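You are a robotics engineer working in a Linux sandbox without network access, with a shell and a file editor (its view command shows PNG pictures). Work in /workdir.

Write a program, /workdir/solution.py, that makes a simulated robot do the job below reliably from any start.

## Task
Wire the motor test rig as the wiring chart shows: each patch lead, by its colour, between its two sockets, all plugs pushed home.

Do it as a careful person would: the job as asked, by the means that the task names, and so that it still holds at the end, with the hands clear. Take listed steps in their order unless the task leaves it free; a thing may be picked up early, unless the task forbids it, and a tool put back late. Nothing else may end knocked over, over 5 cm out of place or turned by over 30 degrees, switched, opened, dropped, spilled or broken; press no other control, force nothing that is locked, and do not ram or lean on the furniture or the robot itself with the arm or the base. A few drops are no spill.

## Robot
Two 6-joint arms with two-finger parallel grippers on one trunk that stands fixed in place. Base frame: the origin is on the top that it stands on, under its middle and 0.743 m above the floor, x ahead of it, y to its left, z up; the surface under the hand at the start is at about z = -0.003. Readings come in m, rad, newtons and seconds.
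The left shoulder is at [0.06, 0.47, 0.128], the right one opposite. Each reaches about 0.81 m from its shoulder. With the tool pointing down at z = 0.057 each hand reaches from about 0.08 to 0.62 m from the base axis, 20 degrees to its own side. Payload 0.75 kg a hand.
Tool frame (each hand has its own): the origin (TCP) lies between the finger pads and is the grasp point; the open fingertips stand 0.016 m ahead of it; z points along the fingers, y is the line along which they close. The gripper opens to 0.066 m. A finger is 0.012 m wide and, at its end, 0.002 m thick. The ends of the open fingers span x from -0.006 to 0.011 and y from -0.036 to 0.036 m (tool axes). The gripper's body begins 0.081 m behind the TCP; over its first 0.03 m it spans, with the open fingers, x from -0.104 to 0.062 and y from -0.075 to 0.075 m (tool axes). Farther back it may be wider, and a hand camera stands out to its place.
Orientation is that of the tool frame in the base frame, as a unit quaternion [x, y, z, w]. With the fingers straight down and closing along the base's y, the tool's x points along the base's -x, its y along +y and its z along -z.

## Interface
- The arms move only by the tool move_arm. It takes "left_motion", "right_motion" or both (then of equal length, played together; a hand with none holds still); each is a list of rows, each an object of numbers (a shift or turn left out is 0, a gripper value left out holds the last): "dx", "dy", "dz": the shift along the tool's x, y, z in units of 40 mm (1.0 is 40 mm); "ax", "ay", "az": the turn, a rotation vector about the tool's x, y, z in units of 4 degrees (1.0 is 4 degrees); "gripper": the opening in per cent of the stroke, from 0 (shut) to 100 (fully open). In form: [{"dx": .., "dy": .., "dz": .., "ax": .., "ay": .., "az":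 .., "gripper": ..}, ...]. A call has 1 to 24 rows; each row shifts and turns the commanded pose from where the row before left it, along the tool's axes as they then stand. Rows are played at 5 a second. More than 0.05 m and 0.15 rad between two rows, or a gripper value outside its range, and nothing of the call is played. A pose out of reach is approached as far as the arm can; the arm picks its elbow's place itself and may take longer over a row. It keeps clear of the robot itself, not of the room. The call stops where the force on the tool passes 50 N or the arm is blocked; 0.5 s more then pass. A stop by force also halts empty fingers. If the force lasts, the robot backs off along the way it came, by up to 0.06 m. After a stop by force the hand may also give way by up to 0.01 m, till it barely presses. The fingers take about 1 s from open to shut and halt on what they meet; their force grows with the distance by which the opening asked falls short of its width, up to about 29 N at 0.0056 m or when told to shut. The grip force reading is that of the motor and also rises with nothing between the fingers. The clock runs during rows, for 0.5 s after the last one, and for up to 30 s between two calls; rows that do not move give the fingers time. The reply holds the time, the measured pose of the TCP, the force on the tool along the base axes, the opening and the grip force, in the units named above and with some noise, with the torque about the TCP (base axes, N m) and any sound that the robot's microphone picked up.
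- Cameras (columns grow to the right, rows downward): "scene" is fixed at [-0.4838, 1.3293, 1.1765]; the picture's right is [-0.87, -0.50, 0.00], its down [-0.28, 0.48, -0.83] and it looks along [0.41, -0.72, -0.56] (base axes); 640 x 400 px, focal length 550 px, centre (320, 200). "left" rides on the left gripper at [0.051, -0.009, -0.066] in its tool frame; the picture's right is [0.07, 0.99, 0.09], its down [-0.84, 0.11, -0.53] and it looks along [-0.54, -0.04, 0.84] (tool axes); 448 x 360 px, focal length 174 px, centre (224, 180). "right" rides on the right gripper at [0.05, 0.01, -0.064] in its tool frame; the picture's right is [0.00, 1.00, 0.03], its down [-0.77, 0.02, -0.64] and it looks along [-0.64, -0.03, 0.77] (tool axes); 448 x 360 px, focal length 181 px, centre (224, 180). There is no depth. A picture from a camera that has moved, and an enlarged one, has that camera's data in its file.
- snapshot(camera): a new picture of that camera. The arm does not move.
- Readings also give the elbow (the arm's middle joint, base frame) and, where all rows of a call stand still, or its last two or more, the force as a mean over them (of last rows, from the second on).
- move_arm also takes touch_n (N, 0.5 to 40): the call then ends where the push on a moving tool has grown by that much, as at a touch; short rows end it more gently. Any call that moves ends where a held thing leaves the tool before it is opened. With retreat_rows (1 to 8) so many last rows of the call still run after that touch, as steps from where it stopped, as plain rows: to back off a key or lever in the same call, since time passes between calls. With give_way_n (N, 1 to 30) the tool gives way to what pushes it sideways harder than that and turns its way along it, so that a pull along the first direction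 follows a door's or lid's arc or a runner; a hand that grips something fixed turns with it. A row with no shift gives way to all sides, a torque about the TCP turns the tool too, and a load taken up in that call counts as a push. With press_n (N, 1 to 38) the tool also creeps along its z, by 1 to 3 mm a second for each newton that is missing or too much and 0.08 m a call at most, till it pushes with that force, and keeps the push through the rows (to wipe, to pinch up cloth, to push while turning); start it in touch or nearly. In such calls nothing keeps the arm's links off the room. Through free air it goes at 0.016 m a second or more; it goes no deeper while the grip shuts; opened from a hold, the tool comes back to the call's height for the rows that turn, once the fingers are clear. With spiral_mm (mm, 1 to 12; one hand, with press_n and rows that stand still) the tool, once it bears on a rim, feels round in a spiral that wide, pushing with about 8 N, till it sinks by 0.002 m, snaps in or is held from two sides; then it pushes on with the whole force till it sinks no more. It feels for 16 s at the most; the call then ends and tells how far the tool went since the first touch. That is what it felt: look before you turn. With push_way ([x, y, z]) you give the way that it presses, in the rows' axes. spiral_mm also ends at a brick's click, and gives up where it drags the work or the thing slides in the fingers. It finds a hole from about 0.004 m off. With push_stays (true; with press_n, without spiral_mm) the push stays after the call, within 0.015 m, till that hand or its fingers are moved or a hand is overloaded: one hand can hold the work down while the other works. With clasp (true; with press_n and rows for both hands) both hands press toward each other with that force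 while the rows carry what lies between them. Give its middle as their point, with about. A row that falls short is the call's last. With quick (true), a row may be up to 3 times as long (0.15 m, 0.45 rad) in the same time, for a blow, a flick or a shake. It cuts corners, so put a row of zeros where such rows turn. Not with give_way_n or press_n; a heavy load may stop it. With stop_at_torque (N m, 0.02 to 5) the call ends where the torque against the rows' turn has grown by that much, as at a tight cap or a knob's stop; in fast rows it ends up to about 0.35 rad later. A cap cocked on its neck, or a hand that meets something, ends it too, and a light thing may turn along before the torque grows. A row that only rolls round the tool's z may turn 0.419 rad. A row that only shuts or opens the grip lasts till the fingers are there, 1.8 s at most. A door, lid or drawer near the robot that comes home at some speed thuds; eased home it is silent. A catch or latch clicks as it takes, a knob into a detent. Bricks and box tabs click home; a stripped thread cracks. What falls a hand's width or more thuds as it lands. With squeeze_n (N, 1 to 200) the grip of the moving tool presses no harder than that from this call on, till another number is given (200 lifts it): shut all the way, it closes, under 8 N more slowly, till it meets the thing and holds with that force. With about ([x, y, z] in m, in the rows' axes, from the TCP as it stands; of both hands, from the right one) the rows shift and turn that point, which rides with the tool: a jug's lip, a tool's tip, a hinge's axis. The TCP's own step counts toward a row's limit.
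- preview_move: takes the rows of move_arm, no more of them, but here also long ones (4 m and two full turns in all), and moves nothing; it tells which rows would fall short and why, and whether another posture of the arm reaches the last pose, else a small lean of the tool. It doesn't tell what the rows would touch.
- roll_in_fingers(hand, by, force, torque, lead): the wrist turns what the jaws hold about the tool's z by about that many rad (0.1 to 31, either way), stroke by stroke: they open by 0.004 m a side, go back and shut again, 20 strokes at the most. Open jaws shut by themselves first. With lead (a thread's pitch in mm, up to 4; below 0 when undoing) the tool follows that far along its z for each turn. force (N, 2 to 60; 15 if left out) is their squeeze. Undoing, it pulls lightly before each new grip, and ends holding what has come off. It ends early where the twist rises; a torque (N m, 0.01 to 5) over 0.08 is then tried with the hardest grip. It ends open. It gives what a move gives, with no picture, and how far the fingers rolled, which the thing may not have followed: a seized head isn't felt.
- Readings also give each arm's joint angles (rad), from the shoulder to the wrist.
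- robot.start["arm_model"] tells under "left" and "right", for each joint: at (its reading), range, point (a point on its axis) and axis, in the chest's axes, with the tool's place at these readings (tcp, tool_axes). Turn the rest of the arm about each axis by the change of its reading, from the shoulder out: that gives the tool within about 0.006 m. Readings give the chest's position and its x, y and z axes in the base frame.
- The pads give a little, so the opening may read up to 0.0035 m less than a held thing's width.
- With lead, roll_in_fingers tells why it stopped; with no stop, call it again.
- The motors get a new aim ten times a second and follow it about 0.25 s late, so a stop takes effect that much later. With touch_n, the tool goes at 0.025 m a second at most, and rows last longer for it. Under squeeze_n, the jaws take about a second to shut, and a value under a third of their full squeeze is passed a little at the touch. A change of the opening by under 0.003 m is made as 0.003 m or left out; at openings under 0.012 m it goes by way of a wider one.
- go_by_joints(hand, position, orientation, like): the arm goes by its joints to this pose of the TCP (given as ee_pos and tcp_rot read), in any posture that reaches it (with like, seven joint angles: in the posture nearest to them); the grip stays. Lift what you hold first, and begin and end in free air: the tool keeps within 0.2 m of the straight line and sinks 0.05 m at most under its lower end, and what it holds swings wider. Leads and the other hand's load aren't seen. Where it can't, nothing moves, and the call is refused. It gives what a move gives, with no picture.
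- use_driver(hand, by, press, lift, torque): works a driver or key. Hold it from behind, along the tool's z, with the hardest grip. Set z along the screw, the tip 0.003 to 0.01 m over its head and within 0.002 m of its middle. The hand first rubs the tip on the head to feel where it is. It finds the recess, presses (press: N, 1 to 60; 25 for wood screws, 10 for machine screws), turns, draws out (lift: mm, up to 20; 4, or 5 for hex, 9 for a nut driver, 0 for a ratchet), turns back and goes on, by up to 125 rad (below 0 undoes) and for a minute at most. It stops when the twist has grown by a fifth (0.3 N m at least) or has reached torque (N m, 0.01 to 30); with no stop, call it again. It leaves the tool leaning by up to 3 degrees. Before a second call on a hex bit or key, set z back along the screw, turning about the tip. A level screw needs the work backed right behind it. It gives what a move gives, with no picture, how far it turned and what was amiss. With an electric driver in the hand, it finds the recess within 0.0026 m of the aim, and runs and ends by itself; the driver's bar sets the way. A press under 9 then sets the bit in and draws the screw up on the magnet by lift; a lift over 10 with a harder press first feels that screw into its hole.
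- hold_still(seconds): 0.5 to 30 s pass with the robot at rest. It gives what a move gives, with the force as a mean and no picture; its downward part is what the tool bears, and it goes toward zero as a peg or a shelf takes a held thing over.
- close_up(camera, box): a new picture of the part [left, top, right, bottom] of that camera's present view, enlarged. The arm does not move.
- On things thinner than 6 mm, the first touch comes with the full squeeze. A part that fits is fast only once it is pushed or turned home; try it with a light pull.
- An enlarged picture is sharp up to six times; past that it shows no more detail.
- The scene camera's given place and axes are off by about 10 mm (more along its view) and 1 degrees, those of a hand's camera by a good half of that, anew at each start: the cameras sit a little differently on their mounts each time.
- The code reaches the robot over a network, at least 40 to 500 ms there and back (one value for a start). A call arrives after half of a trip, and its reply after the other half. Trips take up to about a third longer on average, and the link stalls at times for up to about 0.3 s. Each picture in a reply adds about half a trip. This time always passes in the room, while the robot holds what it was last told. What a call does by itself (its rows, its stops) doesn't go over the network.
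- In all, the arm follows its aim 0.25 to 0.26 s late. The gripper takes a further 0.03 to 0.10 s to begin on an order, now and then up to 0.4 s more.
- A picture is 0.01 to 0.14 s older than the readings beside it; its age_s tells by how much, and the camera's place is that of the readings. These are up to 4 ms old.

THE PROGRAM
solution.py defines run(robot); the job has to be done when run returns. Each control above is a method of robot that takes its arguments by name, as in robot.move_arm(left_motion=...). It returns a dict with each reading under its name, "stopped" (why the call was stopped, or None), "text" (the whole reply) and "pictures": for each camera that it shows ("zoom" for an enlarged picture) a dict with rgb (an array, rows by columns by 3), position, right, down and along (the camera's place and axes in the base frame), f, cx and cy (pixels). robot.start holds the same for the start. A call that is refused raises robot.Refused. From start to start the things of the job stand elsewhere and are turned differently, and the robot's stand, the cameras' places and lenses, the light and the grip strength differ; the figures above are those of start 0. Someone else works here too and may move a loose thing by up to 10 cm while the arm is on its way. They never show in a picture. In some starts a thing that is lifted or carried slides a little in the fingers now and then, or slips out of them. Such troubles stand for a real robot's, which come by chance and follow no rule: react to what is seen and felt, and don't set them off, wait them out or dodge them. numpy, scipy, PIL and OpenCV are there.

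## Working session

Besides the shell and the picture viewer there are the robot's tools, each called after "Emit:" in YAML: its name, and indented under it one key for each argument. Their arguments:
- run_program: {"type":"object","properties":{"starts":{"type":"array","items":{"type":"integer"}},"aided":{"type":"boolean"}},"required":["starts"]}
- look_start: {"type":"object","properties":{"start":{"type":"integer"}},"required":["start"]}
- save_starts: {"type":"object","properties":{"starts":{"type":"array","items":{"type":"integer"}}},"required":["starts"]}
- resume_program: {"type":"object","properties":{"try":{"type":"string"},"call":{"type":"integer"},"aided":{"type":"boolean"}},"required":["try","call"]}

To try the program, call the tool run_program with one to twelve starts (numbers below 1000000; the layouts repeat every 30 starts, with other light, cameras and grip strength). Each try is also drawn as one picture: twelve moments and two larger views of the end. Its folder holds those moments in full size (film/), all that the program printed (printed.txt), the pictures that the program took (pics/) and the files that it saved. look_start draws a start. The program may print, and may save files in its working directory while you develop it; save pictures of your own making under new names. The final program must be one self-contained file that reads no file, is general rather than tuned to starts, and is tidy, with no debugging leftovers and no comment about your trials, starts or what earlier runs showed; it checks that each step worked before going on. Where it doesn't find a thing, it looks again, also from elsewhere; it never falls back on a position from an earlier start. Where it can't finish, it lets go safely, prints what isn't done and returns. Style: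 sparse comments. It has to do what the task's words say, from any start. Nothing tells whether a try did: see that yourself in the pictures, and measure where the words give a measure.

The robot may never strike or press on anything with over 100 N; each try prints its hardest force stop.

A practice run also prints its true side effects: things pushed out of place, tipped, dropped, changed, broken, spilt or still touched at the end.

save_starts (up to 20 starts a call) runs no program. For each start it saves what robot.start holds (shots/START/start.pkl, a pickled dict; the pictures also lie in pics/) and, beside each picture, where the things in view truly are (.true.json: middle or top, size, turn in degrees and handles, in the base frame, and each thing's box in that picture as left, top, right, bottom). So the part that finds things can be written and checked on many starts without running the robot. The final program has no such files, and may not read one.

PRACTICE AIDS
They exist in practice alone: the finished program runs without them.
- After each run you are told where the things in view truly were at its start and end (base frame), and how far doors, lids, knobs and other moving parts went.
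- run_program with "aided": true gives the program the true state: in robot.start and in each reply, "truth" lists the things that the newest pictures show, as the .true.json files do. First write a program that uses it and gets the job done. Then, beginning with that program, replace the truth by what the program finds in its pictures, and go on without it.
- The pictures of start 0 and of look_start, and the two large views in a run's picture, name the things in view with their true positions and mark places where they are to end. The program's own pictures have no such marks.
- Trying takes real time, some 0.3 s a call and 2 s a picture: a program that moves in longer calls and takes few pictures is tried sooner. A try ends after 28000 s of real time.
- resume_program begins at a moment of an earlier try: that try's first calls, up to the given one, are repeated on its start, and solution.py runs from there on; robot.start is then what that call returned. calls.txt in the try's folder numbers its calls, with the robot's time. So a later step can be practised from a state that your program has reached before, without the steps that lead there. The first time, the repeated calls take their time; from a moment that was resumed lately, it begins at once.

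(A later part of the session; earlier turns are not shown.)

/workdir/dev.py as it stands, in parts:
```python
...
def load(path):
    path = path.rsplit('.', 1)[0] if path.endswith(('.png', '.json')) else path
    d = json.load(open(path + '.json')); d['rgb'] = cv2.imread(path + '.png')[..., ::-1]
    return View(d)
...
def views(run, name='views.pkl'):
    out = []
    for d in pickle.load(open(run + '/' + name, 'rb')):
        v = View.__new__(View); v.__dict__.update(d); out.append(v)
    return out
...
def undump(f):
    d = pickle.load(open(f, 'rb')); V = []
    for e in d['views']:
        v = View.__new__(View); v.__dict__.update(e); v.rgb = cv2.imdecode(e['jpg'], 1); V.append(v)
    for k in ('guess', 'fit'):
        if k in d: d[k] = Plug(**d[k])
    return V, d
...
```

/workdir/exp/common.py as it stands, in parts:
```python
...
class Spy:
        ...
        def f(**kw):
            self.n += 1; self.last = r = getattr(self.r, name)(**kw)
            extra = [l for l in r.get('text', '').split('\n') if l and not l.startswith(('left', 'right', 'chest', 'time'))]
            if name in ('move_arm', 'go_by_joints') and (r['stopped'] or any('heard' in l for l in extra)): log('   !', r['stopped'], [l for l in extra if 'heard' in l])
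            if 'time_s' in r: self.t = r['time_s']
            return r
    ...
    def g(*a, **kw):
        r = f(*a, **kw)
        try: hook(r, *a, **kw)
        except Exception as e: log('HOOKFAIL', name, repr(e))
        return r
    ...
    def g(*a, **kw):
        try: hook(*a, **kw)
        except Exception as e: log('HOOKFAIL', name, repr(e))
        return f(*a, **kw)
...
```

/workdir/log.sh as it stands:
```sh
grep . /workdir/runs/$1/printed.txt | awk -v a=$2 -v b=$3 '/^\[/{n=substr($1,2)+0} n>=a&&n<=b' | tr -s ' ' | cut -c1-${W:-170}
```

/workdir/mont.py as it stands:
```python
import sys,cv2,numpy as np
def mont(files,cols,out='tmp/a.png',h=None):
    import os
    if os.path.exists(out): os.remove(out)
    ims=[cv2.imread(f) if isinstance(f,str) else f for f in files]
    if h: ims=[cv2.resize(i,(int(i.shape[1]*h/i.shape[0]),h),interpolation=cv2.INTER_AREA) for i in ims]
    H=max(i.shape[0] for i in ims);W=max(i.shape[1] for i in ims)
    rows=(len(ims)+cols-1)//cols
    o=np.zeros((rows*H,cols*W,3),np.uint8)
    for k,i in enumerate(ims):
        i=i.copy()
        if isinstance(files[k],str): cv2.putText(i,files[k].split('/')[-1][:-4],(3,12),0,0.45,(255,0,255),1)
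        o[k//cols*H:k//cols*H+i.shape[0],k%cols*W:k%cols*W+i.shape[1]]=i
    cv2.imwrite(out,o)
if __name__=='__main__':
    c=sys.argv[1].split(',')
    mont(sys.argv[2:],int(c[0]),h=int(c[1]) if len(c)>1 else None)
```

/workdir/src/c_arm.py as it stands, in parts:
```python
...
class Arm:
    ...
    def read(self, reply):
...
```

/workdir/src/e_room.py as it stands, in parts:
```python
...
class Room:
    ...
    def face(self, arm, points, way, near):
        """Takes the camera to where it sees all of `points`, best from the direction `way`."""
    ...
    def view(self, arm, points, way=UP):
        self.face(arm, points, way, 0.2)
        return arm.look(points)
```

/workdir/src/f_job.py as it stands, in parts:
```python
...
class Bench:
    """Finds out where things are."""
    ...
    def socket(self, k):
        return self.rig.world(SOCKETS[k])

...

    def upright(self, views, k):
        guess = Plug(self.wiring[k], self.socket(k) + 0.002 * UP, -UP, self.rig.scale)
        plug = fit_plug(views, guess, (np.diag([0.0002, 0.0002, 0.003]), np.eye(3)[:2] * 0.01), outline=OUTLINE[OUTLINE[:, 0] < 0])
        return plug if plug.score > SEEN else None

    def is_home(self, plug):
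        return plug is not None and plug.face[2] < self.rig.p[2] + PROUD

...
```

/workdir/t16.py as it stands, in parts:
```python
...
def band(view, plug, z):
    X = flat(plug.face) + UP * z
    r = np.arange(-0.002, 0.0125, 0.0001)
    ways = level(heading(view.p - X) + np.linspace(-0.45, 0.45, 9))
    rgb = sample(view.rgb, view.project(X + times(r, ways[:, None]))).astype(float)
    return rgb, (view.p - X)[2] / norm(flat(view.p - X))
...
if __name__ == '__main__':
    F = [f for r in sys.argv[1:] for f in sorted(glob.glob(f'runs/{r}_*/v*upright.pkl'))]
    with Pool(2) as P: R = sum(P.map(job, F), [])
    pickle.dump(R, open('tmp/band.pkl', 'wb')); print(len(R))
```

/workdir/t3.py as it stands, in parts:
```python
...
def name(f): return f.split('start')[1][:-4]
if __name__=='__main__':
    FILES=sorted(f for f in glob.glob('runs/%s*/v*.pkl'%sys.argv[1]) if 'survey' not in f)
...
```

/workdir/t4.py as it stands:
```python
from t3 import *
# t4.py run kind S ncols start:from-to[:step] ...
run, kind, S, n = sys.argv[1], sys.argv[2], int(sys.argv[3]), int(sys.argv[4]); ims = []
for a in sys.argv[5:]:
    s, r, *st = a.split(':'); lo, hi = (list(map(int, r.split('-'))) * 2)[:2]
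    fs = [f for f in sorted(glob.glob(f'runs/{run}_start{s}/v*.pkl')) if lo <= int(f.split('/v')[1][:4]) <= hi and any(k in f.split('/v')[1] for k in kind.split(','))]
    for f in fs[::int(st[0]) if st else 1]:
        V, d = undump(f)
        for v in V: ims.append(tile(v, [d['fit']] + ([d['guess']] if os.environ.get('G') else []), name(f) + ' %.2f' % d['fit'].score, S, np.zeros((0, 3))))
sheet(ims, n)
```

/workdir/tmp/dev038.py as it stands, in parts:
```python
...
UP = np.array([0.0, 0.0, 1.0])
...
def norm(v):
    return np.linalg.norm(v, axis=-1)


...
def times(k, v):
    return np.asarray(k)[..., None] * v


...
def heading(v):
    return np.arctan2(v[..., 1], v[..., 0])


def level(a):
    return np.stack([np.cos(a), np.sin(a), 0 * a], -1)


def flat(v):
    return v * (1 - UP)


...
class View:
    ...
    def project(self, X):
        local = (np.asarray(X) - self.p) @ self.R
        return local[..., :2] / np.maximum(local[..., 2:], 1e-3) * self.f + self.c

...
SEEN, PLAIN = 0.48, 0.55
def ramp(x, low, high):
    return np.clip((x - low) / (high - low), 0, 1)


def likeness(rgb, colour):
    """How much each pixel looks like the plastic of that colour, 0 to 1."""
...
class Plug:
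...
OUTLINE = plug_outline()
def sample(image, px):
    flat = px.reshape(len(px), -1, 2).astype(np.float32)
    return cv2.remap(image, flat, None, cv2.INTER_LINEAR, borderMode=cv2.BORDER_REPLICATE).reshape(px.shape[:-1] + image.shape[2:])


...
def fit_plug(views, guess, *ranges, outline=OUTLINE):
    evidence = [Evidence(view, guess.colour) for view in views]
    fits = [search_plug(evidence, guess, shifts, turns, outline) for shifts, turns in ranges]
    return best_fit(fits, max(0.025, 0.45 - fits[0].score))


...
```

View /workdir/tmp/a.png

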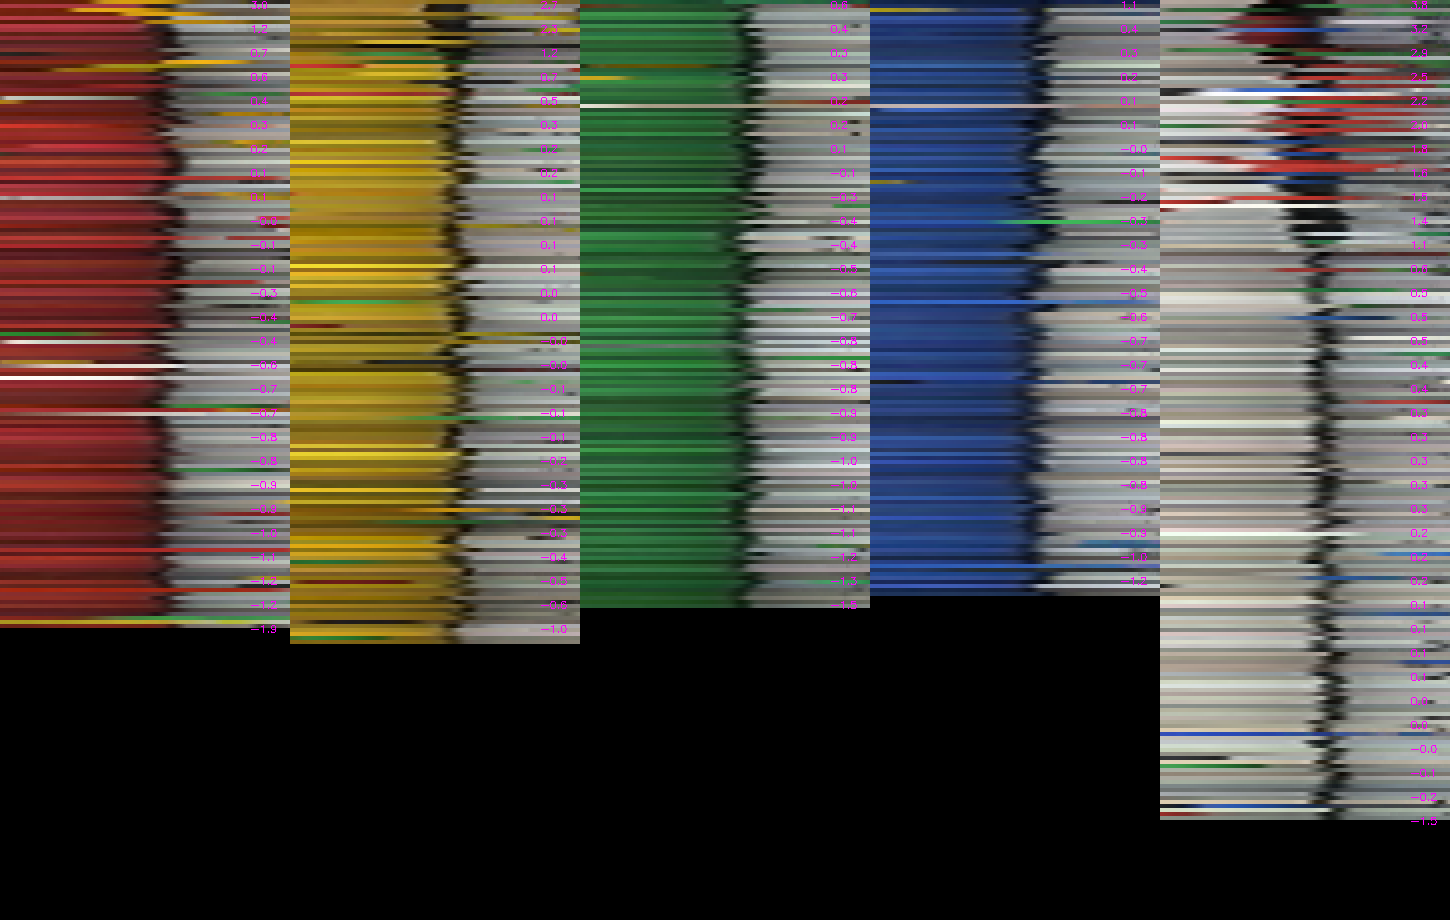

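```bash
cd /workdir && cat > t18.py <<'EOF'
from dev import *
R = pickle.load(open('tmp/band.pkl','rb'))
def width(rgb, colour, slope):
    V = rgb.max(-1)
    own, panel = np.median(V[:, 20:50], 1), np.median(V[:, 110:140], 1)
    ok = (likeness(rgb[:, 20:50], colour).mean(1) > 0.3) & (np.ptp(rgb[:, 110:140], axis=-1).mean(1) < 0.25 * panel)
    seg = V[:, 45:110]; mid = seg.argmin(1)
    ref = np.where(np.arange(seg.shape[1]) < mid[:, None], own[:, None], panel[:, None])
    dark = ramp(seg / ref, 0.75, 0.35).sum(1) * 0.1
    return (np.median(dark[ok]) if ok.sum() >= 4 else np.nan), ok.sum()
for c in ('red','yellow','green','blue','white'):
    S=[(width(r[7],c,r[8]),r) for r in R if r[2]==c and r[3]==r[4]-1 and r[6]>0.48]
    w=np.array([s[0][0]*s[1][8] for s in S])
    print(c,len(S),'nan',np.isnan(w).sum(),np.nanpercentile(w,[2,16,50,84,95]).round(2),'slope',np.percentile([s[1][8] for s in S],[2,50,98]).round(2))
    print('   ',' '.join('%s/%s:%.1f(h%.1f)'%(s[1][1],s[1][0].replace('_upright','').replace('/v','/'),x,s[1][5]) for s,x in zip(S,w) if x>0.95 or s[1][5]>1.0))
EOF
./py t18.py
```

```text
red 157 nan 25 [0.23 0.72 0.93 1.24 1.89] slope [0.78 1.1  1.78]
    037/0/0517:1.1(h-1.0) 037/12/0401:1.0(h-0.3) 037/12/1052:1.0(h-0.1) 037/12/1054:1.1(h-0.1) 037/13/0444:1.1(h-1.2) 037/14/0622:2.0(h0.3) 037/14/1072:0.2(h1.6) 037/14/1074:0.0(h3.0) 037/14/1076:nan(h1.4) 037/14/1097:nan(h1.5) 037/15/0389:1.0(h0.5) 037/15/0449:1.0(h-0.4) 037/15/0887:1.5(h0.1) 037/16/0407:1.0(h-0.4) 037/16/0880:1.1(h0.4) 037/17/0383:1.0(h0.3) 037/17/0453:1.1(h0.4) 037/17/0930:1.2(h-0.4) 037/17/0932:1.0(h-0.8) 037/18/0413:1.0(h0.6) 037/18/0988:1.1(h-1.1) 037/7/0385:1.2(h-0.1) 037/8/0393:1.1(h-1.1) 038/31/0423:1.0(h0.2) 038/31/0484:1.1(h0.2) 038/31/0935:1.7(h-0.3) 038/31/0937:1.0(h-0.1) 038/35/0386:1.2(h-0.6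) 038/39/0389:1.5(h0.5) 038/39/0444:1.0(h0.3) 038/39/1053:1.2(h-0.9) 038/40/0376:1.0(h-0.3) 038/40/0832:1.1(h-0.2) 038/42/0446:1.2(h0.1) 038/42/0511:1.2(h0.2) 038/42/1162:1.3(h-0.3) 038/42/1164:1.1(h0.0) 038/42/1224:1.2(h-0.1) 038/42/1226:1.3(h-0.2) 038/46/0417:1.0(h-0.9) 038/46/0476:1.0(h-0.7) 038/46/0946:1.8(h-0.6) 038/49/0463:1.1(h-0.2) 050/30/0877:1.2(h-0.9) 050/30/0972:1.1(h-1.1) 050/30/0975:1.0(h-0.8) 050/32/0929:1.3(h0.3) 050/33/0888:2.4(h1.9) 050/33/0896:2.2(h1.2) 050/33/0898:2.2(h1.5) 050/33/0900:2.0(h0.9) 050/33/0920:2.3(h1.1) 050/34/0829:1.7(h1.0) 050/34/0924:2.3(h-0.1) 050/34/0926:1.0(h-0.1) 050/37/1087:1.2(h-1.2) 050/38/0900:1.4(h0.8) 050/39/0901:1.2(h-0.4) 050/39/1007:1.3(h-0.9) 050/42/0901:1.5(h0.7) 050/42/0956:1.1(h0.5) 050/42/0980:1.1(h0.0) 050/44/0846:1.3(h0.7) 050/44/0921:1.6(h0.6) 050/44/0949:1.2(h-0.7) 050/45/0908:1.0(h-0.7) 050/45/0986:1.4(h0.5) 050/46/0981:1.0(h-0.1)
yellow 161 nan 17 [0.33 0.67 0.88 1.12 2.95] slope [0.75 1.29 1.93]
    037/12/1044:0.7(h1.4) 037/12/1046:1.0(h-0.2) 037/12/1048:1.1(h0.7) 037/12/1060:1.1(h-0.3) 037/13/0696:1.0(h-0.1) 037/14/0822:1.3(h0.3) 037/14/0899:1.1(h0.1) 037/17/0677:1.1(h0.0) 037/17/0735:1.0(h-0.0) 037/18/0722:1.2(h0.3) 037/18/0984:1.1(h-0.0) 037/3/0960:3.5(h1.2) 037/6/0721:1.0(h-1.0) 037/6/0963:1.1(h-0.1) 037/7/0667:1.1(h-0.0) 037/7/0725:1.0(h-0.1) 037/8/0889:7.6(h0.6) 038/31/0689:1.0(h0.2) 038/31/0790:1.0(h-0.2) 038/31/0931:1.0(h0.1) 038/33/0696:1.3(h0.1) 038/33/0762:1.1(h-0.1) 038/33/1013:1.0(h-0.5) 038/35/0692:1.0(h0.2) 038/39/0702:1.0(h0.7) 038/39/1042:nan(h2.4) 038/39/1044:nan(h2.2) 038/40/0640:1.2(h-0.1) 038/40/0694:1.1(h-0.0) 038/40/0828:1.1(h-0.2) 038/42/0734:1.1(h-0.2) 038/42/0796:2.6(h1.5) 038/42/0805:3.0(h1.2) 038/42/0807:0.4(h1.5) 038/42/0809:2.4(h0.9) 038/42/1154:3.7(h2.6) 038/42/1156:3.1(h2.5) 038/42/1158:3.6(h2.6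) 038/42/1174:1.1(h-0.5) 038/42/1180:3.5(h2.3) 038/42/1182:nan(h2.7) 038/42/1184:3.3(h2.4) 038/42/1220:1.0(h-0.5) 038/42/1232:1.1(h-0.2) 038/49/0669:1.3(h0.1) 038/49/0732:1.2(h0.0) 038/49/0951:1.0(h0.5) 050/30/1038:1.0(h-0.2) 050/32/0133:1.0(h0.0) 050/32/1034:1.3(h-0.4) 050/33/0197:1.0(h-0.4) 050/34/0920:1.9(h-0.7) 050/34/0934:1.0(h0.5) 050/38/0144:1.2(h0.0) 050/38/0918:1.0(h-0.3) 050/39/0166:1.0(h-0.0) 050/39/1016:1.0(h0.5) 050/42/0986:1.2(h-0.3) 050/44/0156:1.0(h-0.1) 050/45/0134:1.1(h0.2)
green 152 nan 7 [0.41 0.72 0.88 1.05 1.15] slope [0.73 0.94 1.79]
    037/0/0165:1.0(h-0.7) 037/12/0130:1.0(h0.2) 037/12/1056:1.1(h-1.3) 037/13/0989:1.0(h-1.4) 037/13/1031:1.2(h-0.6) 037/14/0138:1.0(h-0.9) 037/14/1082:1.0(h0.1) 037/14/1123:1.0(h0.2) 037/15/0138:1.1(h-0.9) 037/15/0891:1.0(h-1.2) 037/16/0157:1.0(h-0.4) 037/16/0215:1.0(h-1.0) 037/16/0892:1.1(h-1.5) 037/17/0196:1.0(h0.1) 037/18/0209:1.1(h-0.9) 037/3/0185:1.0(h-1.0) 037/7/0206:1.1(h0.3) 037/8/0897:1.0(h-0.9) 038/31/0215:1.0(h0.3) 038/31/0939:1.6(h-0.6) 038/32/0245:1.0(h-0.0) 038/39/0212:1.0(h0.4) 038/39/1058:1.0(h0.4) 038/40/0140:1.1(h0.3) 038/40/0840:1.0(h-0.5) 038/40/0848:1.0(h0.3) 038/41/0139:1.2(h-1.0) 038/41/0207:1.2(h-1.2) 038/42/0140:1.1(h0.4) 038/42/0211:1.0(h-0.3) 038/42/1166:1.1(h-0.3) 038/42/1176:1.0(h-0.1) 038/42/1228:1.0(h-0.7) 038/42/1234:1.1(h-0.0) 038/49/0192:1.0(h-0.3) 038/49/0953:1.0(h0.2) 050/30/0488:1.2(h-0.9) 050/32/0552:1.1(h0.3) 050/34/0445:1.1(h0.2) 050/34/0499:1.0(h-0.6) 050/34/0928:1.3(h-0.4) 050/36/0464:1.0(h-0.9) 050/36/0564:1.0(h-0.3) 050/36/1051:1.0(h-0.8) 050/38/0460:1.0(h-0.2) 050/38/0514:1.1(h-0.5) 050/38/0926:1.0(h-1.1) 050/39/1018:1.0(h0.1) 050/42/0449:1.2(h0.4) 050/42/0517:1.1(h0.3) 050/42/0982:1.0(h-0.9) 050/42/0988:1.0(h-0.1) 050/44/0513:1.0(h0.6) 050/45/0406:1.4(h-1.1) 050/45/0475:1.0(h-1.0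)
blue 149 nan 6 [0.38 0.66 0.83 1.05 1.29] slope [0.68 0.84 1.9 ]
    037/12/1038:1.1(h-0.0) 037/14/0355:1.0(h-0.1) 037/14/1064:1.1(h-0.7) 037/14/1109:1.0(h-0.8) 037/15/0879:1.1(h-1.5) 037/16/0345:1.2(h-0.5) 037/16/0870:1.3(h-0.1) 037/17/0260:1.0(h0.3) 037/17/0920:1.0(h0.0) 037/6/0959:1.4(h0.4) 037/7/0263:1.0(h-0.6) 037/7/0325:1.0(h-0.5) 037/7/0912:2.5(h-1.1) 037/8/0885:1.0(h-0.9) 038/31/0272:1.0(h0.1) 038/31/0362:1.1(h0.0) 038/33/1009:1.0(h-2.5) 038/39/0268:1.0(h-0.3) 038/39/1038:1.0(h-0.7) 038/40/0260:1.0(h0.2) 038/42/0275:1.0(h0.3) 038/42/0350:1.3(h0.1) 038/42/1150:1.4(h0.1) 038/42/1216:1.1(h0.3) 038/49/0260:1.0(h-0.4) 038/49/0328:1.1(h0.4) 050/30/0964:1.0(h0.3) 050/30/1034:1.3(h0.3) 050/32/1028:1.0(h-0.2) 050/32/1030:1.3(h-0.5) 050/33/0910:2.4(h-0.3) 050/34/0630:1.0(h-1.2) 050/34/0916:3.8(h0.1) 050/36/1036:1.2(h-1.0) 050/37/1101:1.0(h0.4) 050/38/0914:1.1(h0.2) 050/39/0663:1.1(h-1.3) 050/39/0995:1.0(h-0.8) 050/39/0997:3.8(h-0.4) 050/42/0674:1.0(h0.1) 050/42/0970:1.2(h-0.3) 050/44/0941:1.0(h0.0) 050/45/0707:2.3(h0.1) 050/45/1009:nan(h1.1) 050/46/0996:1.0(h-0.8)
white 205 nan 45 [0.1  0.53 0.83 1.11 2.22] slope [0.64 0.84 1.25]
    037/0/0853:nan(h3.1) 037/0/0861:2.2(h3.1) 037/0/0865:2.1(h3.1) 037/0/0890:1.6(h3.2) 037/0/0892:nan(h3.2) 037/0/0895:nan(h3.2) 037/12/1058:1.0(h0.3) 037/13/0769:1.0(h0.5) 037/13/0911:1.0(h1.8) 037/13/0921:nan(h3.2) 037/13/0924:1.7(h1.9) 037/13/0928:0.0(h2.2) 037/13/0973:nan(h1.8) 037/13/0979:nan(h2.2) 037/13/1018:nan(h1.5) 037/13/1064:nan(h1.6) 037/15/0853:1.2(h2.0) 037/16/0803:0.9(h1.1) 037/17/0852:1.0(h0.1) 037/17/0909:1.0(h0.1) 037/3/0884:1.8(h0.3) 037/6/0881:1.1(h0.5) 037/6/0946:1.1(h0.5) 037/8/0813:1.1(h0.3) 037/8/0872:1.0(h0.3) 038/31/0852:1.0(h0.1) 038/31/0914:1.1(h0.0) 038/33/0865:2.2(h1.9) 038/33/0872:nan(h1.8) 038/33/0874:0.2(h1.6)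 038/33/0876:0.1(h1.6) 038/33/0898:1.2(h1.4) 038/33/1029:nan(h2.2) 038/33/1031:0.1(h2.0) 038/33/1033:2.2(h1.5) 038/33/1041:nan(h2.1) 038/33/1043:nan(h1.9) 038/33/1045:2.3(h1.7) 038/33/1114:0.1(h1.5) 038/33/1123:nan(h2.4) 038/33/1126:1.5(h2.9) 038/33/1128:1.9(h1.5) 038/33/1148:2.0(h1.5) 038/33/1157:nan(h1.5) 038/33/1159:0.3(h2.0) 038/33/1162:2.1(h1.5) 038/33/1194:nan(h1.7) 038/33/1198:2.1(h1.4) 038/35/0873:1.1(h0.3) 038/39/0830:nan(h2.5) 038/39/0841:0.6(h1.1) 038/39/0843:0.2(h1.3) 038/40/0756:1.0(h-0.1) 038/40/0809:1.1(h-0.3) 038/41/0955:1.0(h0.6) 038/42/0905:nan(h3.3) 038/42/0914:nan(h2.7) 038/42/0916:3.6(h3.0) 038/42/0918:nan(h2.9) 038/42/0943:nan(h2.5) 038/42/0950:nan(h3.3) 038/42/0952:nan(h3.8) 038/42/0954:nan(h3.4) 038/42/1025:nan(h2.6) 038/42/1032:nan(h2.1) 038/42/1034:nan(h2.2) 038/42/1036:nan(h2.9) 038/42/1136:1.0(h0.5) 038/46/0814:0.8(h2.3) 038/46/0849:nan(h1.8) 038/46/0856:nan(h1.9) 038/49/0848:1.2(h-0.1) 038/49/0916:1.1(h0.1) 050/30/1036:1.0(h0.4) 050/32/0351:2.3(h1.5) 050/32/0363:2.5(h1.3) 050/32/0366:0.4(h1.1) 050/32/0369:2.3(h1.4) 050/32/0392:2.4(h2.0) 050/32/0404:2.3(h1.2) 050/32/0406:2.3(h1.4) 050/32/0409:2.1(h1.3) 050/37/0257:1.0(h0.0) 050/39/0293:1.0(h-0.0) 050/42/0366:1.0(h0.3) 050/42/0972:1.0(h0.0) 050/44/0357:1.2(h0.0)
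```

```bash
cd /workdir && cat > t19.py <<'EOF'
from t3 import *
def job(f):
    V, d = undump(f); z = d['guess'].face[2] - 0.002
    h0 = 1000 * (d['fit'].face[2] - z)
    if d['fit'].colour != 'black' and h0 < 0.85 and hash(f) % 6: return None
    p = fit_plug(V, d['guess'], *d['ranges'], outline=OUTLINE[OUTLINE[:, 0] < -0.001])
    return name(f), f.split('/')[1][:3], d['fit'].colour, h0, d['fit'].score, 1000 * (p.face[2] - z), p.score
if __name__ == '__main__':
    F = [f for r in sys.argv[1:] for f in sorted(glob.glob(f'runs/{r}_*/v*upright.pkl'))]
    with Pool(2) as P: R = [r for r in P.map(job, F) if r]
    for sel, S in (('black', [r for r in R if r[2] == 'black']), ('home', [r for r in R if r[2] != 'black' and r[3] < 0.85]), ('proud', [r for r in R if r[2] != 'black' and r[3] >= 0.85])):
        S = [r for r in S if r[4] > 0.48]
        print(sel, len(S), np.percentile([r[3] for r in S], [2, 16, 50, 84, 98]).round(1), np.percentile([r[5] for r in S], [2, 16, 50, 84, 98]).round(1))
        if sel == 'black': print(' '.join('%s/%s:%.1f,%.1f' % (r[1], r[0].replace('_upright', '').replace('/v', '/'), r[3], r[5]) for r in S if max(r[3], r[5]) > 0.8))
EOF
time ./py t19.py 037 038 050
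```

```text
black 159 [-1.4 -1.2 -0.9 -0.3  2. ] [-0.5 -0.   0.6  1.4  2.6]
037/0/0578:-1.2,1.0 037/0/0637:-1.1,0.9 037/0/1060:-0.3,0.8 037/12/1031:-1.1,1.7 037/13/0569:-0.9,1.1 037/13/0967:-0.8,1.0 037/13/1009:-0.4,1.7 037/13/1056:-1.1,2.6 037/15/0516:-0.9,0.8 037/15/0874:-1.8,1.5 037/16/0866:-1.4,2.2 037/17/0615:-1.1,0.9 037/17/0918:-1.3,1.5 037/18/0642:1.4,1.6 037/18/0656:0.9,1.2 037/18/0986:-0.9,0.8 037/6/0556:-1.3,1.0 037/6/0955:0.9,0.5 037/8/0520:-1.1,1.0 038/31/0554:-1.4,0.8 038/33/0625:-1.1,1.1 038/33/1168:-1.0,1.0 038/35/0518:-1.1,0.9 038/41/0936:-1.3,0.8 038/42/0666:1.5,2.3 038/42/0675:0.8,1.6 038/42/0677:-1.4,1.4 038/42/0679:0.7,1.9 038/42/1146:1.2,3.7 038/42/1210:0.8,2.0 038/43/0995:-1.1,1.0 038/46/0932:-1.1,2.0 038/49/0925:-1.0,1.4 050/30/0810:0.0,2.5 050/30/0956:2.4,2.6 050/30/0958:2.3,2.1 050/30/0994:2.0,2.0 050/30/0997:2.5,2.1 050/30/1000:1.8,2.1 050/33/0681:0.4,1.0 050/33/0755:0.9,2.9 050/33/0906:1.2,1.0 050/34/0696:-0.9,1.4 050/37/0890:-1.0,1.0 050/38/0774:-1.1,1.1 050/38/0910:-1.6,1.5 050/39/0841:-1.2,0.9 050/39/1003:1.2,-0.1 050/42/0966:-1.2,1.9 050/44/0713:-1.1,0.9 050/44/0937:-0.7,1.9 050/45/0845:0.3,2.6 050/45/1004:-3.2,3.9
home 121 [-1.4 -0.9 -0.   0.4  0.6] [-0.4  0.1  0.7  1.2  2.5]
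proud 89 [1.  1.3 1.9 2.9 3.3] [0.1 1.4 2.4 3.6 4.9]
real	0m31.135s
user	0m52.008s
sys	0m4.776s
```

```bash
cd /workdir && sh log.sh 050_start30 785 1050 | grep -E 'upright 5 |RESEAT|REPLUG|pushed|HOME|snap|strays|SWEEP' | cut -c1-90; ./py t4.py 050 upright 270 6 30:810-810 30:956-960 30:990-1002 33:755-755 33:906-906 45:845-845 45:1004-1004 39:1003-1003
```

```text
[792 1370s] strays 105 1 [ -5. -10. 17.]
[796 1373s] strays 141 6 [-6. -9. 13.]
[803 1386s] ! None ['heard: snap']
[805 1392s] pushed True [-1.4 -0.2 -4.1]
[810 1396s] upright 5 2 h 0.0 0.53
[870 1497s] ! None ['heard: snap']
[872 1503s] pushed True [-0.4 0.1 -1.3]
[939 1605s] ! None ['heard: snap']
[941 1611s] pushed True [-0.3 0.1 -0.9]
[956 1632s] upright 5 1 h 2.4 0.76
[958 1635s] upright 5 1 h 2.3 0.77
[960 1641s] upright 5 1 None None
[994 1701s] upright 5 1 h 2.0 0.64
[997 1708s] upright 5 1 h 2.5 0.78
[1000 1716s] upright 5 1 h 1.8 0.54
[1000 1716s] RESEAT 5
[1014 1750s] pushed False [-1.5 -1.8 -3.5]
[1019 1754s] upright 5 2 h -0.0 0.72
[1030 1776s] upright 5 1 h -1.0 0.72
```

View /workdir/tmp/a.png

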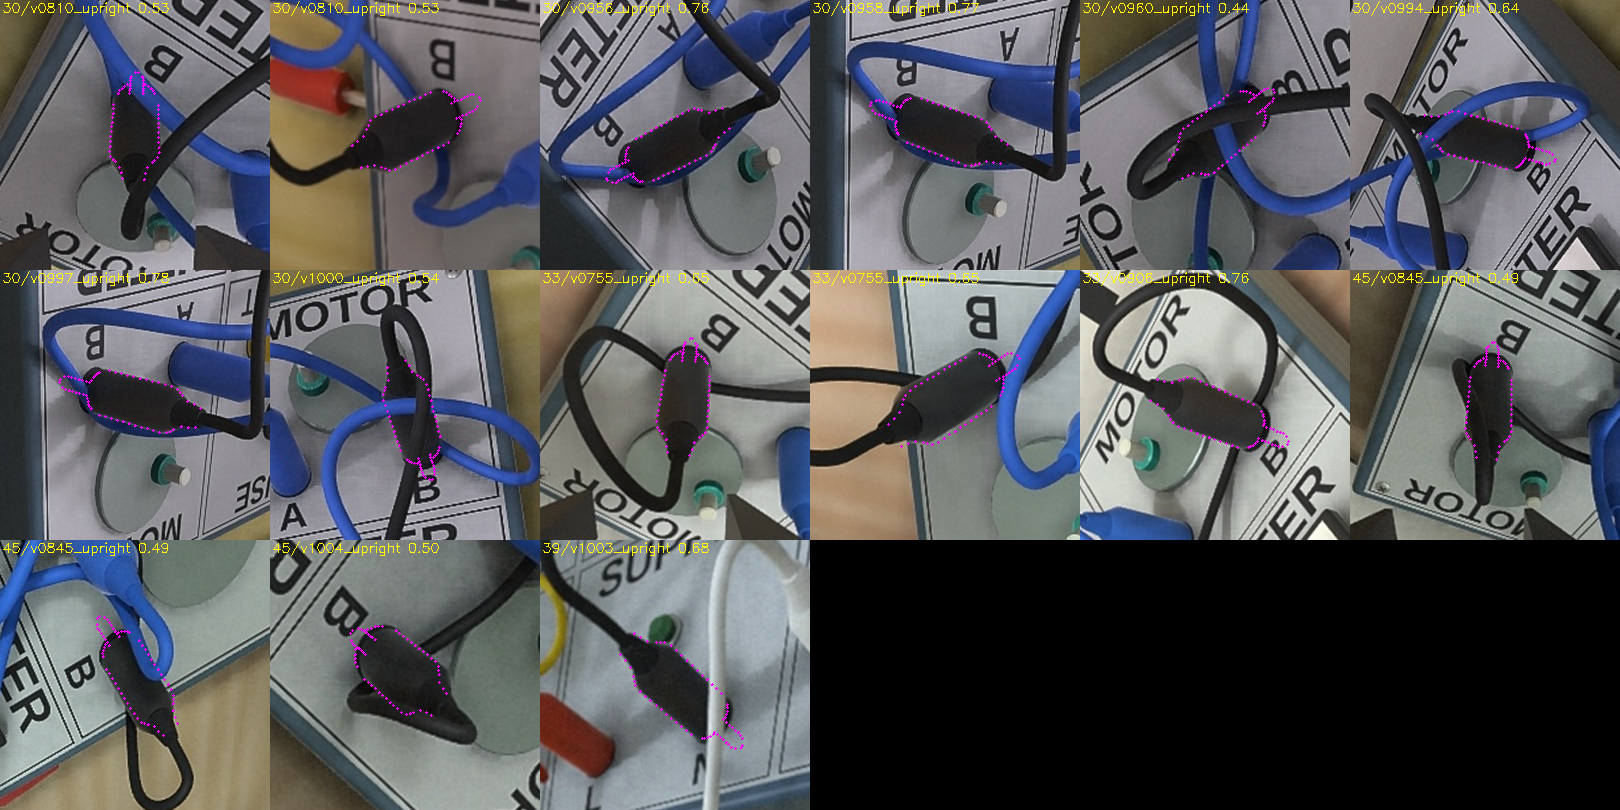

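```bash
cd /workdir && cp -r src old/src7b 2>/dev/null; cat ed.py; cat > tmp/e.py <<'EOF'
import re
p='src/f_job.py'; s=open(p).read()
old=s[s.index("    def upright(self, views, k):"):s.index("    def is_home(")]
new='''    def ring_shown(self, view, k):
        """How high a band of the black ring of socket k a picture shows under its plug."""
        X = self.socket(k)
        spokes = times(np.arange(0, 0.012, 0.0001), level(heading(view.p - X) + np.linspace(-0.45, 0.45, 9))[:, None])
        barrel, foot, panel = np.split(sample(view.rgb, view.project(X + spokes)).astype(float), (25, 90), 1)
        inner, outer, foot = np.median(barrel.max(-1), 1), np.median(panel.max(-1), 1), foot.max(-1)
        in_sight = (likeness(barrel, self.wiring[k]).mean(1) > 0.3) & (np.ptp(panel, axis=-1).mean(1) < 0.25 * outer)
        bright = np.where(np.arange(foot.shape[1]) < foot.argmin(1)[:, None], inner[:, None], outer[:, None])
        widths = 0.0001 * ramp(foot / (bright + 1), 0.75, 0.35).sum(1)
        return np.median(widths * in_sight) * (view.p - X)[2] / norm(flat(view.p - X))

    def upright(self, views, k):
        guess = Plug(self.wiring[k], self.socket(k) + 0.002 * UP, -UP, self.rig.scale)
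        plug = fit_plug(views, guess, (np.diag([0.0002, 0.0002, 0.003]), np.eye(3)[:2] * 0.01), outline=OUTLINE[OUTLINE[:, 0] < 0])
        # The edge of the socket's ring draws the fit down where it shows under the plug, or can't be told from it.
        if plug.colour == "black" or self.ring_shown(views[-1], k) > 0.0018:
            plug.face = plug.face + 0.0007 * UP
        return plug if plug.score > SEEN else None

'''
open(p,'w').write(s.replace(old,new))
EOF
python3 tmp/e.py; cat src/*.py > tmp/all.py; head -20 dev.py
cat > t20.py <<'EOF'
from t3 import *
def job(f):
    V, d = undump(f); g = d['guess']; b = Bench.__new__(Bench); b.wiring = [g.colour]; X = g.face - 0.002 * UP; b.socket = lambda k: X
    return name(f), f.split('/')[1][:3], g.colour, 1000 * (d['fit'].face[2] - X[2]), d['fit'].score, 1000 * b.ring_shown(V[-1], 0)
if __name__ == '__main__':
    F = [f for r in sys.argv[1:] for f in sorted(glob.glob(f'runs/{r}_*/v*upright.pkl'))]
    with Pool(2) as P: R = [r for r in P.map(job, F) if r[4] > 0.48]
    print(len(R), ' '.join('%s/%s:%s%.1f,%.1f' % (r[1], r[0].replace('_upright', '').replace('/v', '/'), r[2][:3], r[3], r[5]) for r in R if (r[5] > 1.8 or r[2] == 'black') and 0.6 <= r[3] < 1.3))
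EOF
./py t20.py 037 038 050
```

```text
def sub(f, *pairs):
    f = '/workdir/' + (f if '/' in f else 'src/' + f); s = open(f).read()
    for a, b in zip(pairs[::2], pairs[1::2]):
        assert s.count(a) == 1, (s.count(a), a)
        s = s.replace(a, b)
    open(f, 'w').write(s)
def between(f, a, b, new):
    f = '/workdir/' + (f if '/' in f else 'src/' + f); s = open(f).read(); assert s.count(a) == 1, a
    i = s.index(a); j = s.index(b, i + 1) if b else len(s)
    open(f, 'w').write(s[:i] + new + s[j:])
import json, glob, pickle, sys, os, time
for _f in sorted(glob.glob('/workdir/src/*.py')): exec(open(_f).read())
from mont import mont
np.set_printoptions(precision=4, suppress=True, linewidth=180)
def load(path):
    path = path.rsplit('.', 1)[0] if path.endswith(('.png', '.json')) else path
    d = json.load(open(path + '.json')); d['rgb'] = cv2.imread(path + '.png')[..., ::-1]
    return View(d)
class FakeRobot:
    Refused = RuntimeError
    def __init__(self, s): self.start = pickle.load(open(f'/workdir/shots/{s}/start.pkl', 'rb'))
def cal_arms(run):
    import re
    rb = FakeRobot(int(re.search(r'start(\d+)', run).group(1))); arms = [Arm(rb, 'left'), Arm(rb, 'right')]
    C = eval([l for l in open(run + '/printed.txt') if l.startswith('CAL=')][0][4:])
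    for a, e in zip(arms, C['e']): a.errors = np.array(e)
    rig = Rig(); rig.p = np.array(C['p']); rig.yaw = C['yaw']; rig.scale = C['s']
    return arms, rig
def cal_load(path, a):
    v = load(path); R = v.R @ a.mount[1].T; p = v.p - R @ a.mount[0]; q = inverse(a.shoulder, p, R)
983 037/18/0656:bla0.9,0.0 037/3/0960:yel1.2,2.4 037/6/0955:bla0.9,7.9 037/8/0889:yel0.6,7.6 038/42/0675:bla0.8,1.5 038/42/0679:bla0.7,0.6 038/42/0805:yel1.2,2.9 038/42/0809:yel0.9,2.4 038/42/1146:bla1.2,0.8 038/42/1210:bla0.8,1.1 050/32/0404:whi1.2,2.3 050/33/0755:bla0.9,0.0 050/33/0896:red1.2,2.3 050/33/0900:red0.9,1.8 050/33/0906:bla1.2,2.4 050/33/0920:red1.1,2.3 050/39/1003:bla1.2,0.0
```

```bash
cd /workdir && grep -h "TROUBLE" runs/050_*/printed.txt | grep lift_clear | cut -c1-150 | head -8; sed -n 1,175p src/c_arm.py; cat exp/g2.py; head -40 exp/common.py
```

```text
[150 292s] TROUBLE the right arm was stopped: stopped in row 2 (right hand): the force on the tool changed by as much as was asked; the commanded pos 
[154 298s] TROUBLE the right arm was stopped: stopped in row 2 (right hand): the force on the tool changed by as much as was asked; the commanded pos 
[734 1265s] TROUBLE the left arm was stopped: stopped in row 3 (left hand): the force on the tool changed by as much as was asked; the commanded pose 
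[200 350s] TROUBLE the right arm was stopped: stopped in row 9 (right hand): the force on the tool changed by as much as was asked; the commanded pos 
[278 483s] TROUBLE the right arm was stopped: stopped in row 9 (right hand): the force on the tool changed by as much as was asked; the commanded pos 
[930 1550s] TROUBLE the left arm was stopped: stopped in row 6 (left hand): the force on the tool changed by as much as was asked; the commanded pose 
[1012 1680s] TROUBLE the right arm was stopped: stopped in row 8 (right hand): the force on the tool changed by as much as was asked; the commanded po
[198 381s] TROUBLE the right arm was stopped: stopped in row 9 (right hand): the force on the tool changed by as much as was asked; the commanded pos 


STROKE = 0.066
# The joints' springs (N m/rad), and how far they sag under the arm's weight and stick by friction (rad).
STIFFNESS = np.array([43, 240, 220, 78, 60, 10.4])
SAG = np.array([0, 24, 12, 10, 10, 0]) / 1000
STICK, LOADED_STICK = np.array([[3.5, 4, 6, 2, 1.5, 5], [0, 9, 0, 0, 0, 0]]) / 1000
# Spread of what is calibrated: joint zeros, sag, the camera's turn and place, the base's turn and place.
SPREAD = np.r_[[0.04] * 6, [0.008] * 4, [0.01] * 3, [0.006] * 3, [0.008] * 3, [0.002] * 3]
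# The panel in a picture: a point of it, that point and the panel's axes in the camera's frame, and how sure these are.
Sighting = namedtuple("Sighting", "view mid seen axes weight count")


class Trouble(Exception):
    pass


class Arm:
    """One arm, with poses corrected by its calibration."""

    def __init__(self, robot, side):
        self.robot, self.side = robot, side
        model = robot.start["arm_model"][side]
        self.shoulder = np.array(model["point"][1]) + robot.start["chest position"]
        self.out = np.sign(self.shoulder[1])
        flip = np.sign(model["axis"][0][2])
        self.signs = np.array([flip, 1, 1, flip, 1, flip])
        self.errors = np.zeros(len(SPREAD))
        self.lens = View(robot.start["pictures"][side])
        axes = np.array(model["tool_axes"])
        self.mount = axes @ (self.lens.p - robot.start[side + "_ee_pos"]), axes @ self.lens.R
        # The plug in the fingers, the side (in x) on which its lead leaves them, where that ends, and whether it is plugged in there.
        self.pair, self.held, self.outlet, self.far_end, self.tied = [self], None, 0, None, False
        self.read(robot.start)
        self.aim, self.drag = self.raw, np.zeros(6)

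    def read(self, reply):
        self.reply = reply
        self.q = np.delete(reply[self.side + "_joint angles"], 2) * self.signs
        self.raw = np.array(reply[self.side + "_ee_pos"]), forward(self.shoulder, self.q)[1]
        self.width = reply[self.side + "_width"]
        self.squeeze = reply[self.side + "_grip_force"]
        self.force = np.array(reply[self.side + "_contact_force"])
        self.p, self.R = self.true(*self.raw, self.q)

    @property
    def plug(self):
        return self.held.moved(self.p, self.R)

    def load(self, q):
        """The weight's torque on each joint, as a share of the most that it gets."""
        _, fore, R = links(self.shoulder, q)
        twist = np.cross(UP, R[..., 2])
        elbow = dot(4 * fore[..., 2] + 0.7 * R[..., 2], level(q[..., 0]))
        return np.stack([0 * elbow, (elbow + 7 * np.sin(q[..., 1] + KINK)) / 10, elbow / 5,
                         dot(twist, fore[..., 2]), dot(twist, fore[..., 1]), 0 * elbow], -1)

    def correction(self, q, errors=None):
        e = self.errors if errors is None else errors
        p, R = forward(self.shoulder, q)
        p1, R1 = forward(self.shoulder, q + e[:6] + np.r_[0, e[6:10], 0] * self.load(q))
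        base = rot(e[16:19])
        turn = base @ R1 @ back(R)
        return turn, self.shoulder + apply(base, p1 - self.shoulder) + e[19:22] - apply(turn, p)

    def true(self, p, R, q):
        turn, shift = self.correction(q)
        return apply(turn, p) + shift, turn @ R

    def pose(self, q):
        return self.true(*forward(self.shoulder, q), q)

    def joints(self, p, R):
        """Joint readings at which the tool truly has this pose."""
        q = inverse(self.shoulder, p, R)
        for _ in range(3):
            turn, shift = self.correction(q)
            q = inverse(self.shoulder, apply(back(turn), p - shift), back(turn) @ R)
        return q

    def leeway(self, q):
        """How far a posture is from the limits, one of which keeps the upper arm over the table."""
        overhang = self.out * np.sin(q[..., 0]) * np.sin(q[..., 1])
        return np.minimum(np.minimum(q - Q_LOW, Q_HIGH - q).min(-1), 0.2 - overhang)

    def camera(self, q, p, R, errors=None):
        e = self.errors if errors is None else errors
        turn, shift = self.correction(q, e)
        return turn @ (p + R @ e[13:16]) + shift, turn @ R @ rot(e[10:13])

    def look(self, points=None):
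        """A picture from the hand's camera, enlarged to just hold `points`."""
        if points is None:
            view = View(self.robot.snapshot(camera=self.side)["pictures"][self.side])
        else:
            self.lens.p, self.lens.R = self.camera(self.q, self.raw[0] + self.raw[1] @ self.mount[0], self.raw[1] @ self.mount[1])
            size = self.lens.size
            px = np.clip(self.lens.project(points), 0, size)
            half = size * np.clip((np.ptp(px, axis=0) / size).max(), 1 / 6, 0.99) / 2
            mid = np.clip((px.min(0) + px.max(0)) / 2, half, size - half)
            box = [int(round(k)) for k in np.r_[mid - half, mid + half]]
            view = View(self.robot.close_up(camera=self.side, box=box)["pictures"]["zoom"])
        view.arm, view.raw = self, (self.q, view.p, view.R)
        view.hands = [(arm.p, arm.R, arm.width) for arm in self.pair]
        view.p, view.R = self.camera(*view.raw)
        return view

    def call(self, control, **arguments):
        try:
            reply = getattr(self.robot, control)(**arguments)
        except self.robot.Refused as refusal:
            raise Trouble(f"a move was refused: {refusal}")
        for arm in self.pair:
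            arm.read(reply)
        return reply["stopped"]

    def renew_aim(self):
        """Rows are relative, so the aim that they count from is set anew from time to time."""
        p, R = forward(self.shoulder, self.ahead(self.q, 0))
        self.call("go_by_joints", hand=self.side, position=p.tolist(), orientation=Rotation.from_matrix(R).as_quat().tolist(),
                  like=np.insert(self.q * self.signs, 2, 0).tolist())
        self.aim = p, R

    def play(self, aims, opening=None, **options):
        """Gives the joints these aims, one a row, and a moment to come to rest."""
        poses = [self.aim]
        for q in aims:
            (p0, R0), (p, R) = poses[-1], forward(self.shoulder, q)
            turn = rotvec(R0.T @ R)
            n = int(max(norm(p - p0) / 0.048, norm(turn) / 0.145)) + 1
            poses += [(p0 + (p - p0) * k / n, R0 @ rot(turn * k / n)) for k in range(1, n + 1)]
        poses.append(poses[-1])
        for first in range(1, len(poses), 24):
            rows, part = [], poses[first:first + 24]
            for (p0, R0), (p, R) in zip(poses[first - 1:], part):
                step = np.r_[R0.T @ (p - p0) / 0.04, np.degrees(rotvec(R0.T @ R)) / 4]
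                rows.append(dict(zip(("dx", "dy", "dz", "ax", "ay", "az"), np.round(step, 5).tolist())))
                if opening is not None:
                    rows[-1]["gripper"] = float(np.clip(100 * opening / STROKE, 0, 100))
            if self.call("move_arm", **{self.side + "_motion": rows}, **options):
                why, self.aim = self.reply["stopped"], self.raw
                raise Trouble(f"the {self.side} arm was stopped: {why}")
            if "out of reach" in self.reply["text"]:
                self.aim = forward(self.shoulder, self.ahead(self.q, 0))
                raise Trouble(f"the {self.side} arm fell short")
            self.aim = part[-1]

    def ahead(self, q, drag):
        """The aims that bring the joints to q; drag is 1 for a joint on its way up, -1 on its way down."""
        load = self.load(q)
        return q - SAG * load + drag * (STICK + LOADED_STICK * np.abs(load))

    def follow(self, path, **options):
        aims = []
        for last, q in zip([self.q, *path], path):
            self.drag = np.clip(self.drag + (q - last) / 0.003, -1, 1)
            aims.append(self.ahead(q, self.drag))
        self.play(aims, **options)

    def straight(self, q0, q1, step=0.03):
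        """Joint path on which the tool moves in a line while the wrist turns the way that it can."""
        p0, p1 = self.pose(np.array([q0, q1]))[0]
        n = int(max(norm(p1 - p0) / step, norm(q1 - q0) / 0.16)) + 1
        for _ in range(4):
            t = np.linspace(0, 1, n + 1)
            R = self.pose(q0 + times(t, q1 - q0))[1]
            most = norm(rotvec(back(R[:-1]) @ R[1:])).max()
            if most < 0.115:
                break
            n = int(n * most / 0.11) + 1
        return self.joints(p0 + times(t, p1 - p0), R)[1:]

    def line(self, p, R=None, step=0.03, **options):
        goal = self.joints(p, self.R if R is None else R)
        if self.leeway(goal) < -0.15:
def peek(job, arm, tag):
    v = View(START['pictures']['scene']); X = arm.p + arm.R @ arm.mount[0]; x, y = v.project(X)
    r = SPY[0].close_up(camera='scene', box=[int(x - 53), int(y - 33), int(x + 53), int(y + 33)])['pictures']['zoom']
    a = np.asarray(r['rgb'], np.uint8)[20:380, 140:500]; b = job.right.look(patch(X - 0.02 * UP, 0.05)).rgb
    cv2.imwrite('d%04d_%s.jpg' % (SPY[0].n, tag), (255 * (np.hstack([a, b]) / 255) ** 0.7).astype(np.uint8)[..., ::-1])
    log(tag, arm.force, arm.p)
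def main(robot):
    job = begin(robot); arm = job.left; p, R = arm.p, arm.R; job.room.filled = {6, 1}
    job.room.face(job.right, patch(arm.p + arm.R @ arm.mount[0], 0.05), np.array([-0.7, -0.7, 0.0]), 0.2)
    peek(job, arm, 'start')
    for h in (0.01, 0.02, 0.03, 0.04, 0.055):
        arm.line(p + h * UP, R, step=0.005); peek(job, arm, 'up')
def main(robot):
    job = begin(robot); arm = job.left; job.room.filled = {6, 1}
    job.room.park(job.right)
    Trouble.__init__ = lambda self, *a: log('T', a[0][:60])
    after(Room, 'travel', lambda r, self, arm, *a: (log('pull in tool', -arm.R[2]), peek(job, arm, 'tipped')))
    job.room.lift_clear(arm); peek(job, arm, 'end')
import pickle, time, traceback, functools
np.set_printoptions(precision=3, suppress=True, linewidth=200)
class Spy:
    def __init__(self, robot): self.r = robot; self.start = robot.start; self.Refused = robot.Refused; self.n = 0; self.last = robot.start
    def __getattr__(self, name):
        def f(**kw):
            self.n += 1; self.last = r = getattr(self.r, name)(**kw)
            extra = [l for l in r.get('text', '').split('\n') if l and not l.startswith(('left', 'right', 'chest', 'time'))]
            if name in ('move_arm', 'go_by_joints') and (r['stopped'] or any('heard' in l for l in extra)): log('   !', r['stopped'], [l for l in extra if 'heard' in l])
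            if 'time_s' in r: self.t = r['time_s']
            return r
        return f
SPY = [None]
def log(*a): print('[%d %.0fs]' % (SPY[0].n, SPY[0].__dict__.get('t', 0)), *a)
def run(robot):
    SPY[0] = Spy(robot)
    try: main(SPY[0])
    except Exception: log(traceback.format_exc())
    finally: print('\n' * 2500)
NPIC = [0]
def draw(view, plugs, name=None):
    im = view.rgb[..., ::-1].copy()
    for plug in plugs:
        sight = unit(plug.face - view.p); side = unit(np.cross(plug.way, sight)); rim = np.cross(plug.way, side); rim *= np.sign(rim @ np.cross(sight, side))
        X = plug.face + plug.scale * OUTLINE[:, :3] @ np.stack([plug.way, side, rim])
        for x, h in zip(view.project(X), hidden(view, X + 0.0005 * np.sign(OUTLINE[:, 1:2]) * side)):
            if np.abs(x).max() < 5000: cv2.circle(im, tuple(int(k) for k in np.round(x * 4)), 4, (255, 255, 0) if h else (255, 0, 255), -1, shift=2)
    if name: NPIC[0] += 1; cv2.imwrite('d%04d_%d_%s.jpg' % (SPY[0].n, NPIC[0] % 10, name), im, [1, 88])
    return im
def D(p): return {k: v for k, v in p.__dict__.items() if k != 'view'}
def show(h): return 'face %s beta %.1f wy %.3f score %.2f' % ((h.face * 1000).round(1), np.degrees(np.arctan2(h.way[0], h.way[2])), h.way[1], h.score)
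def world(p): return '%s %s %s %.2f' % (p.colour, p.at(-.0115), p.way.round(2), p.score)
def after(owner, name, hook):
    f = getattr(owner, name) if owner else globals()[name]
    def g(*a, **kw):
        r = f(*a, **kw)
        try: hook(r, *a, **kw)
        except Exception as e: log('HOOKFAIL', name, repr(e))
        return r
    setattr(owner, name, g) if owner else globals().__setitem__(name, g)
```

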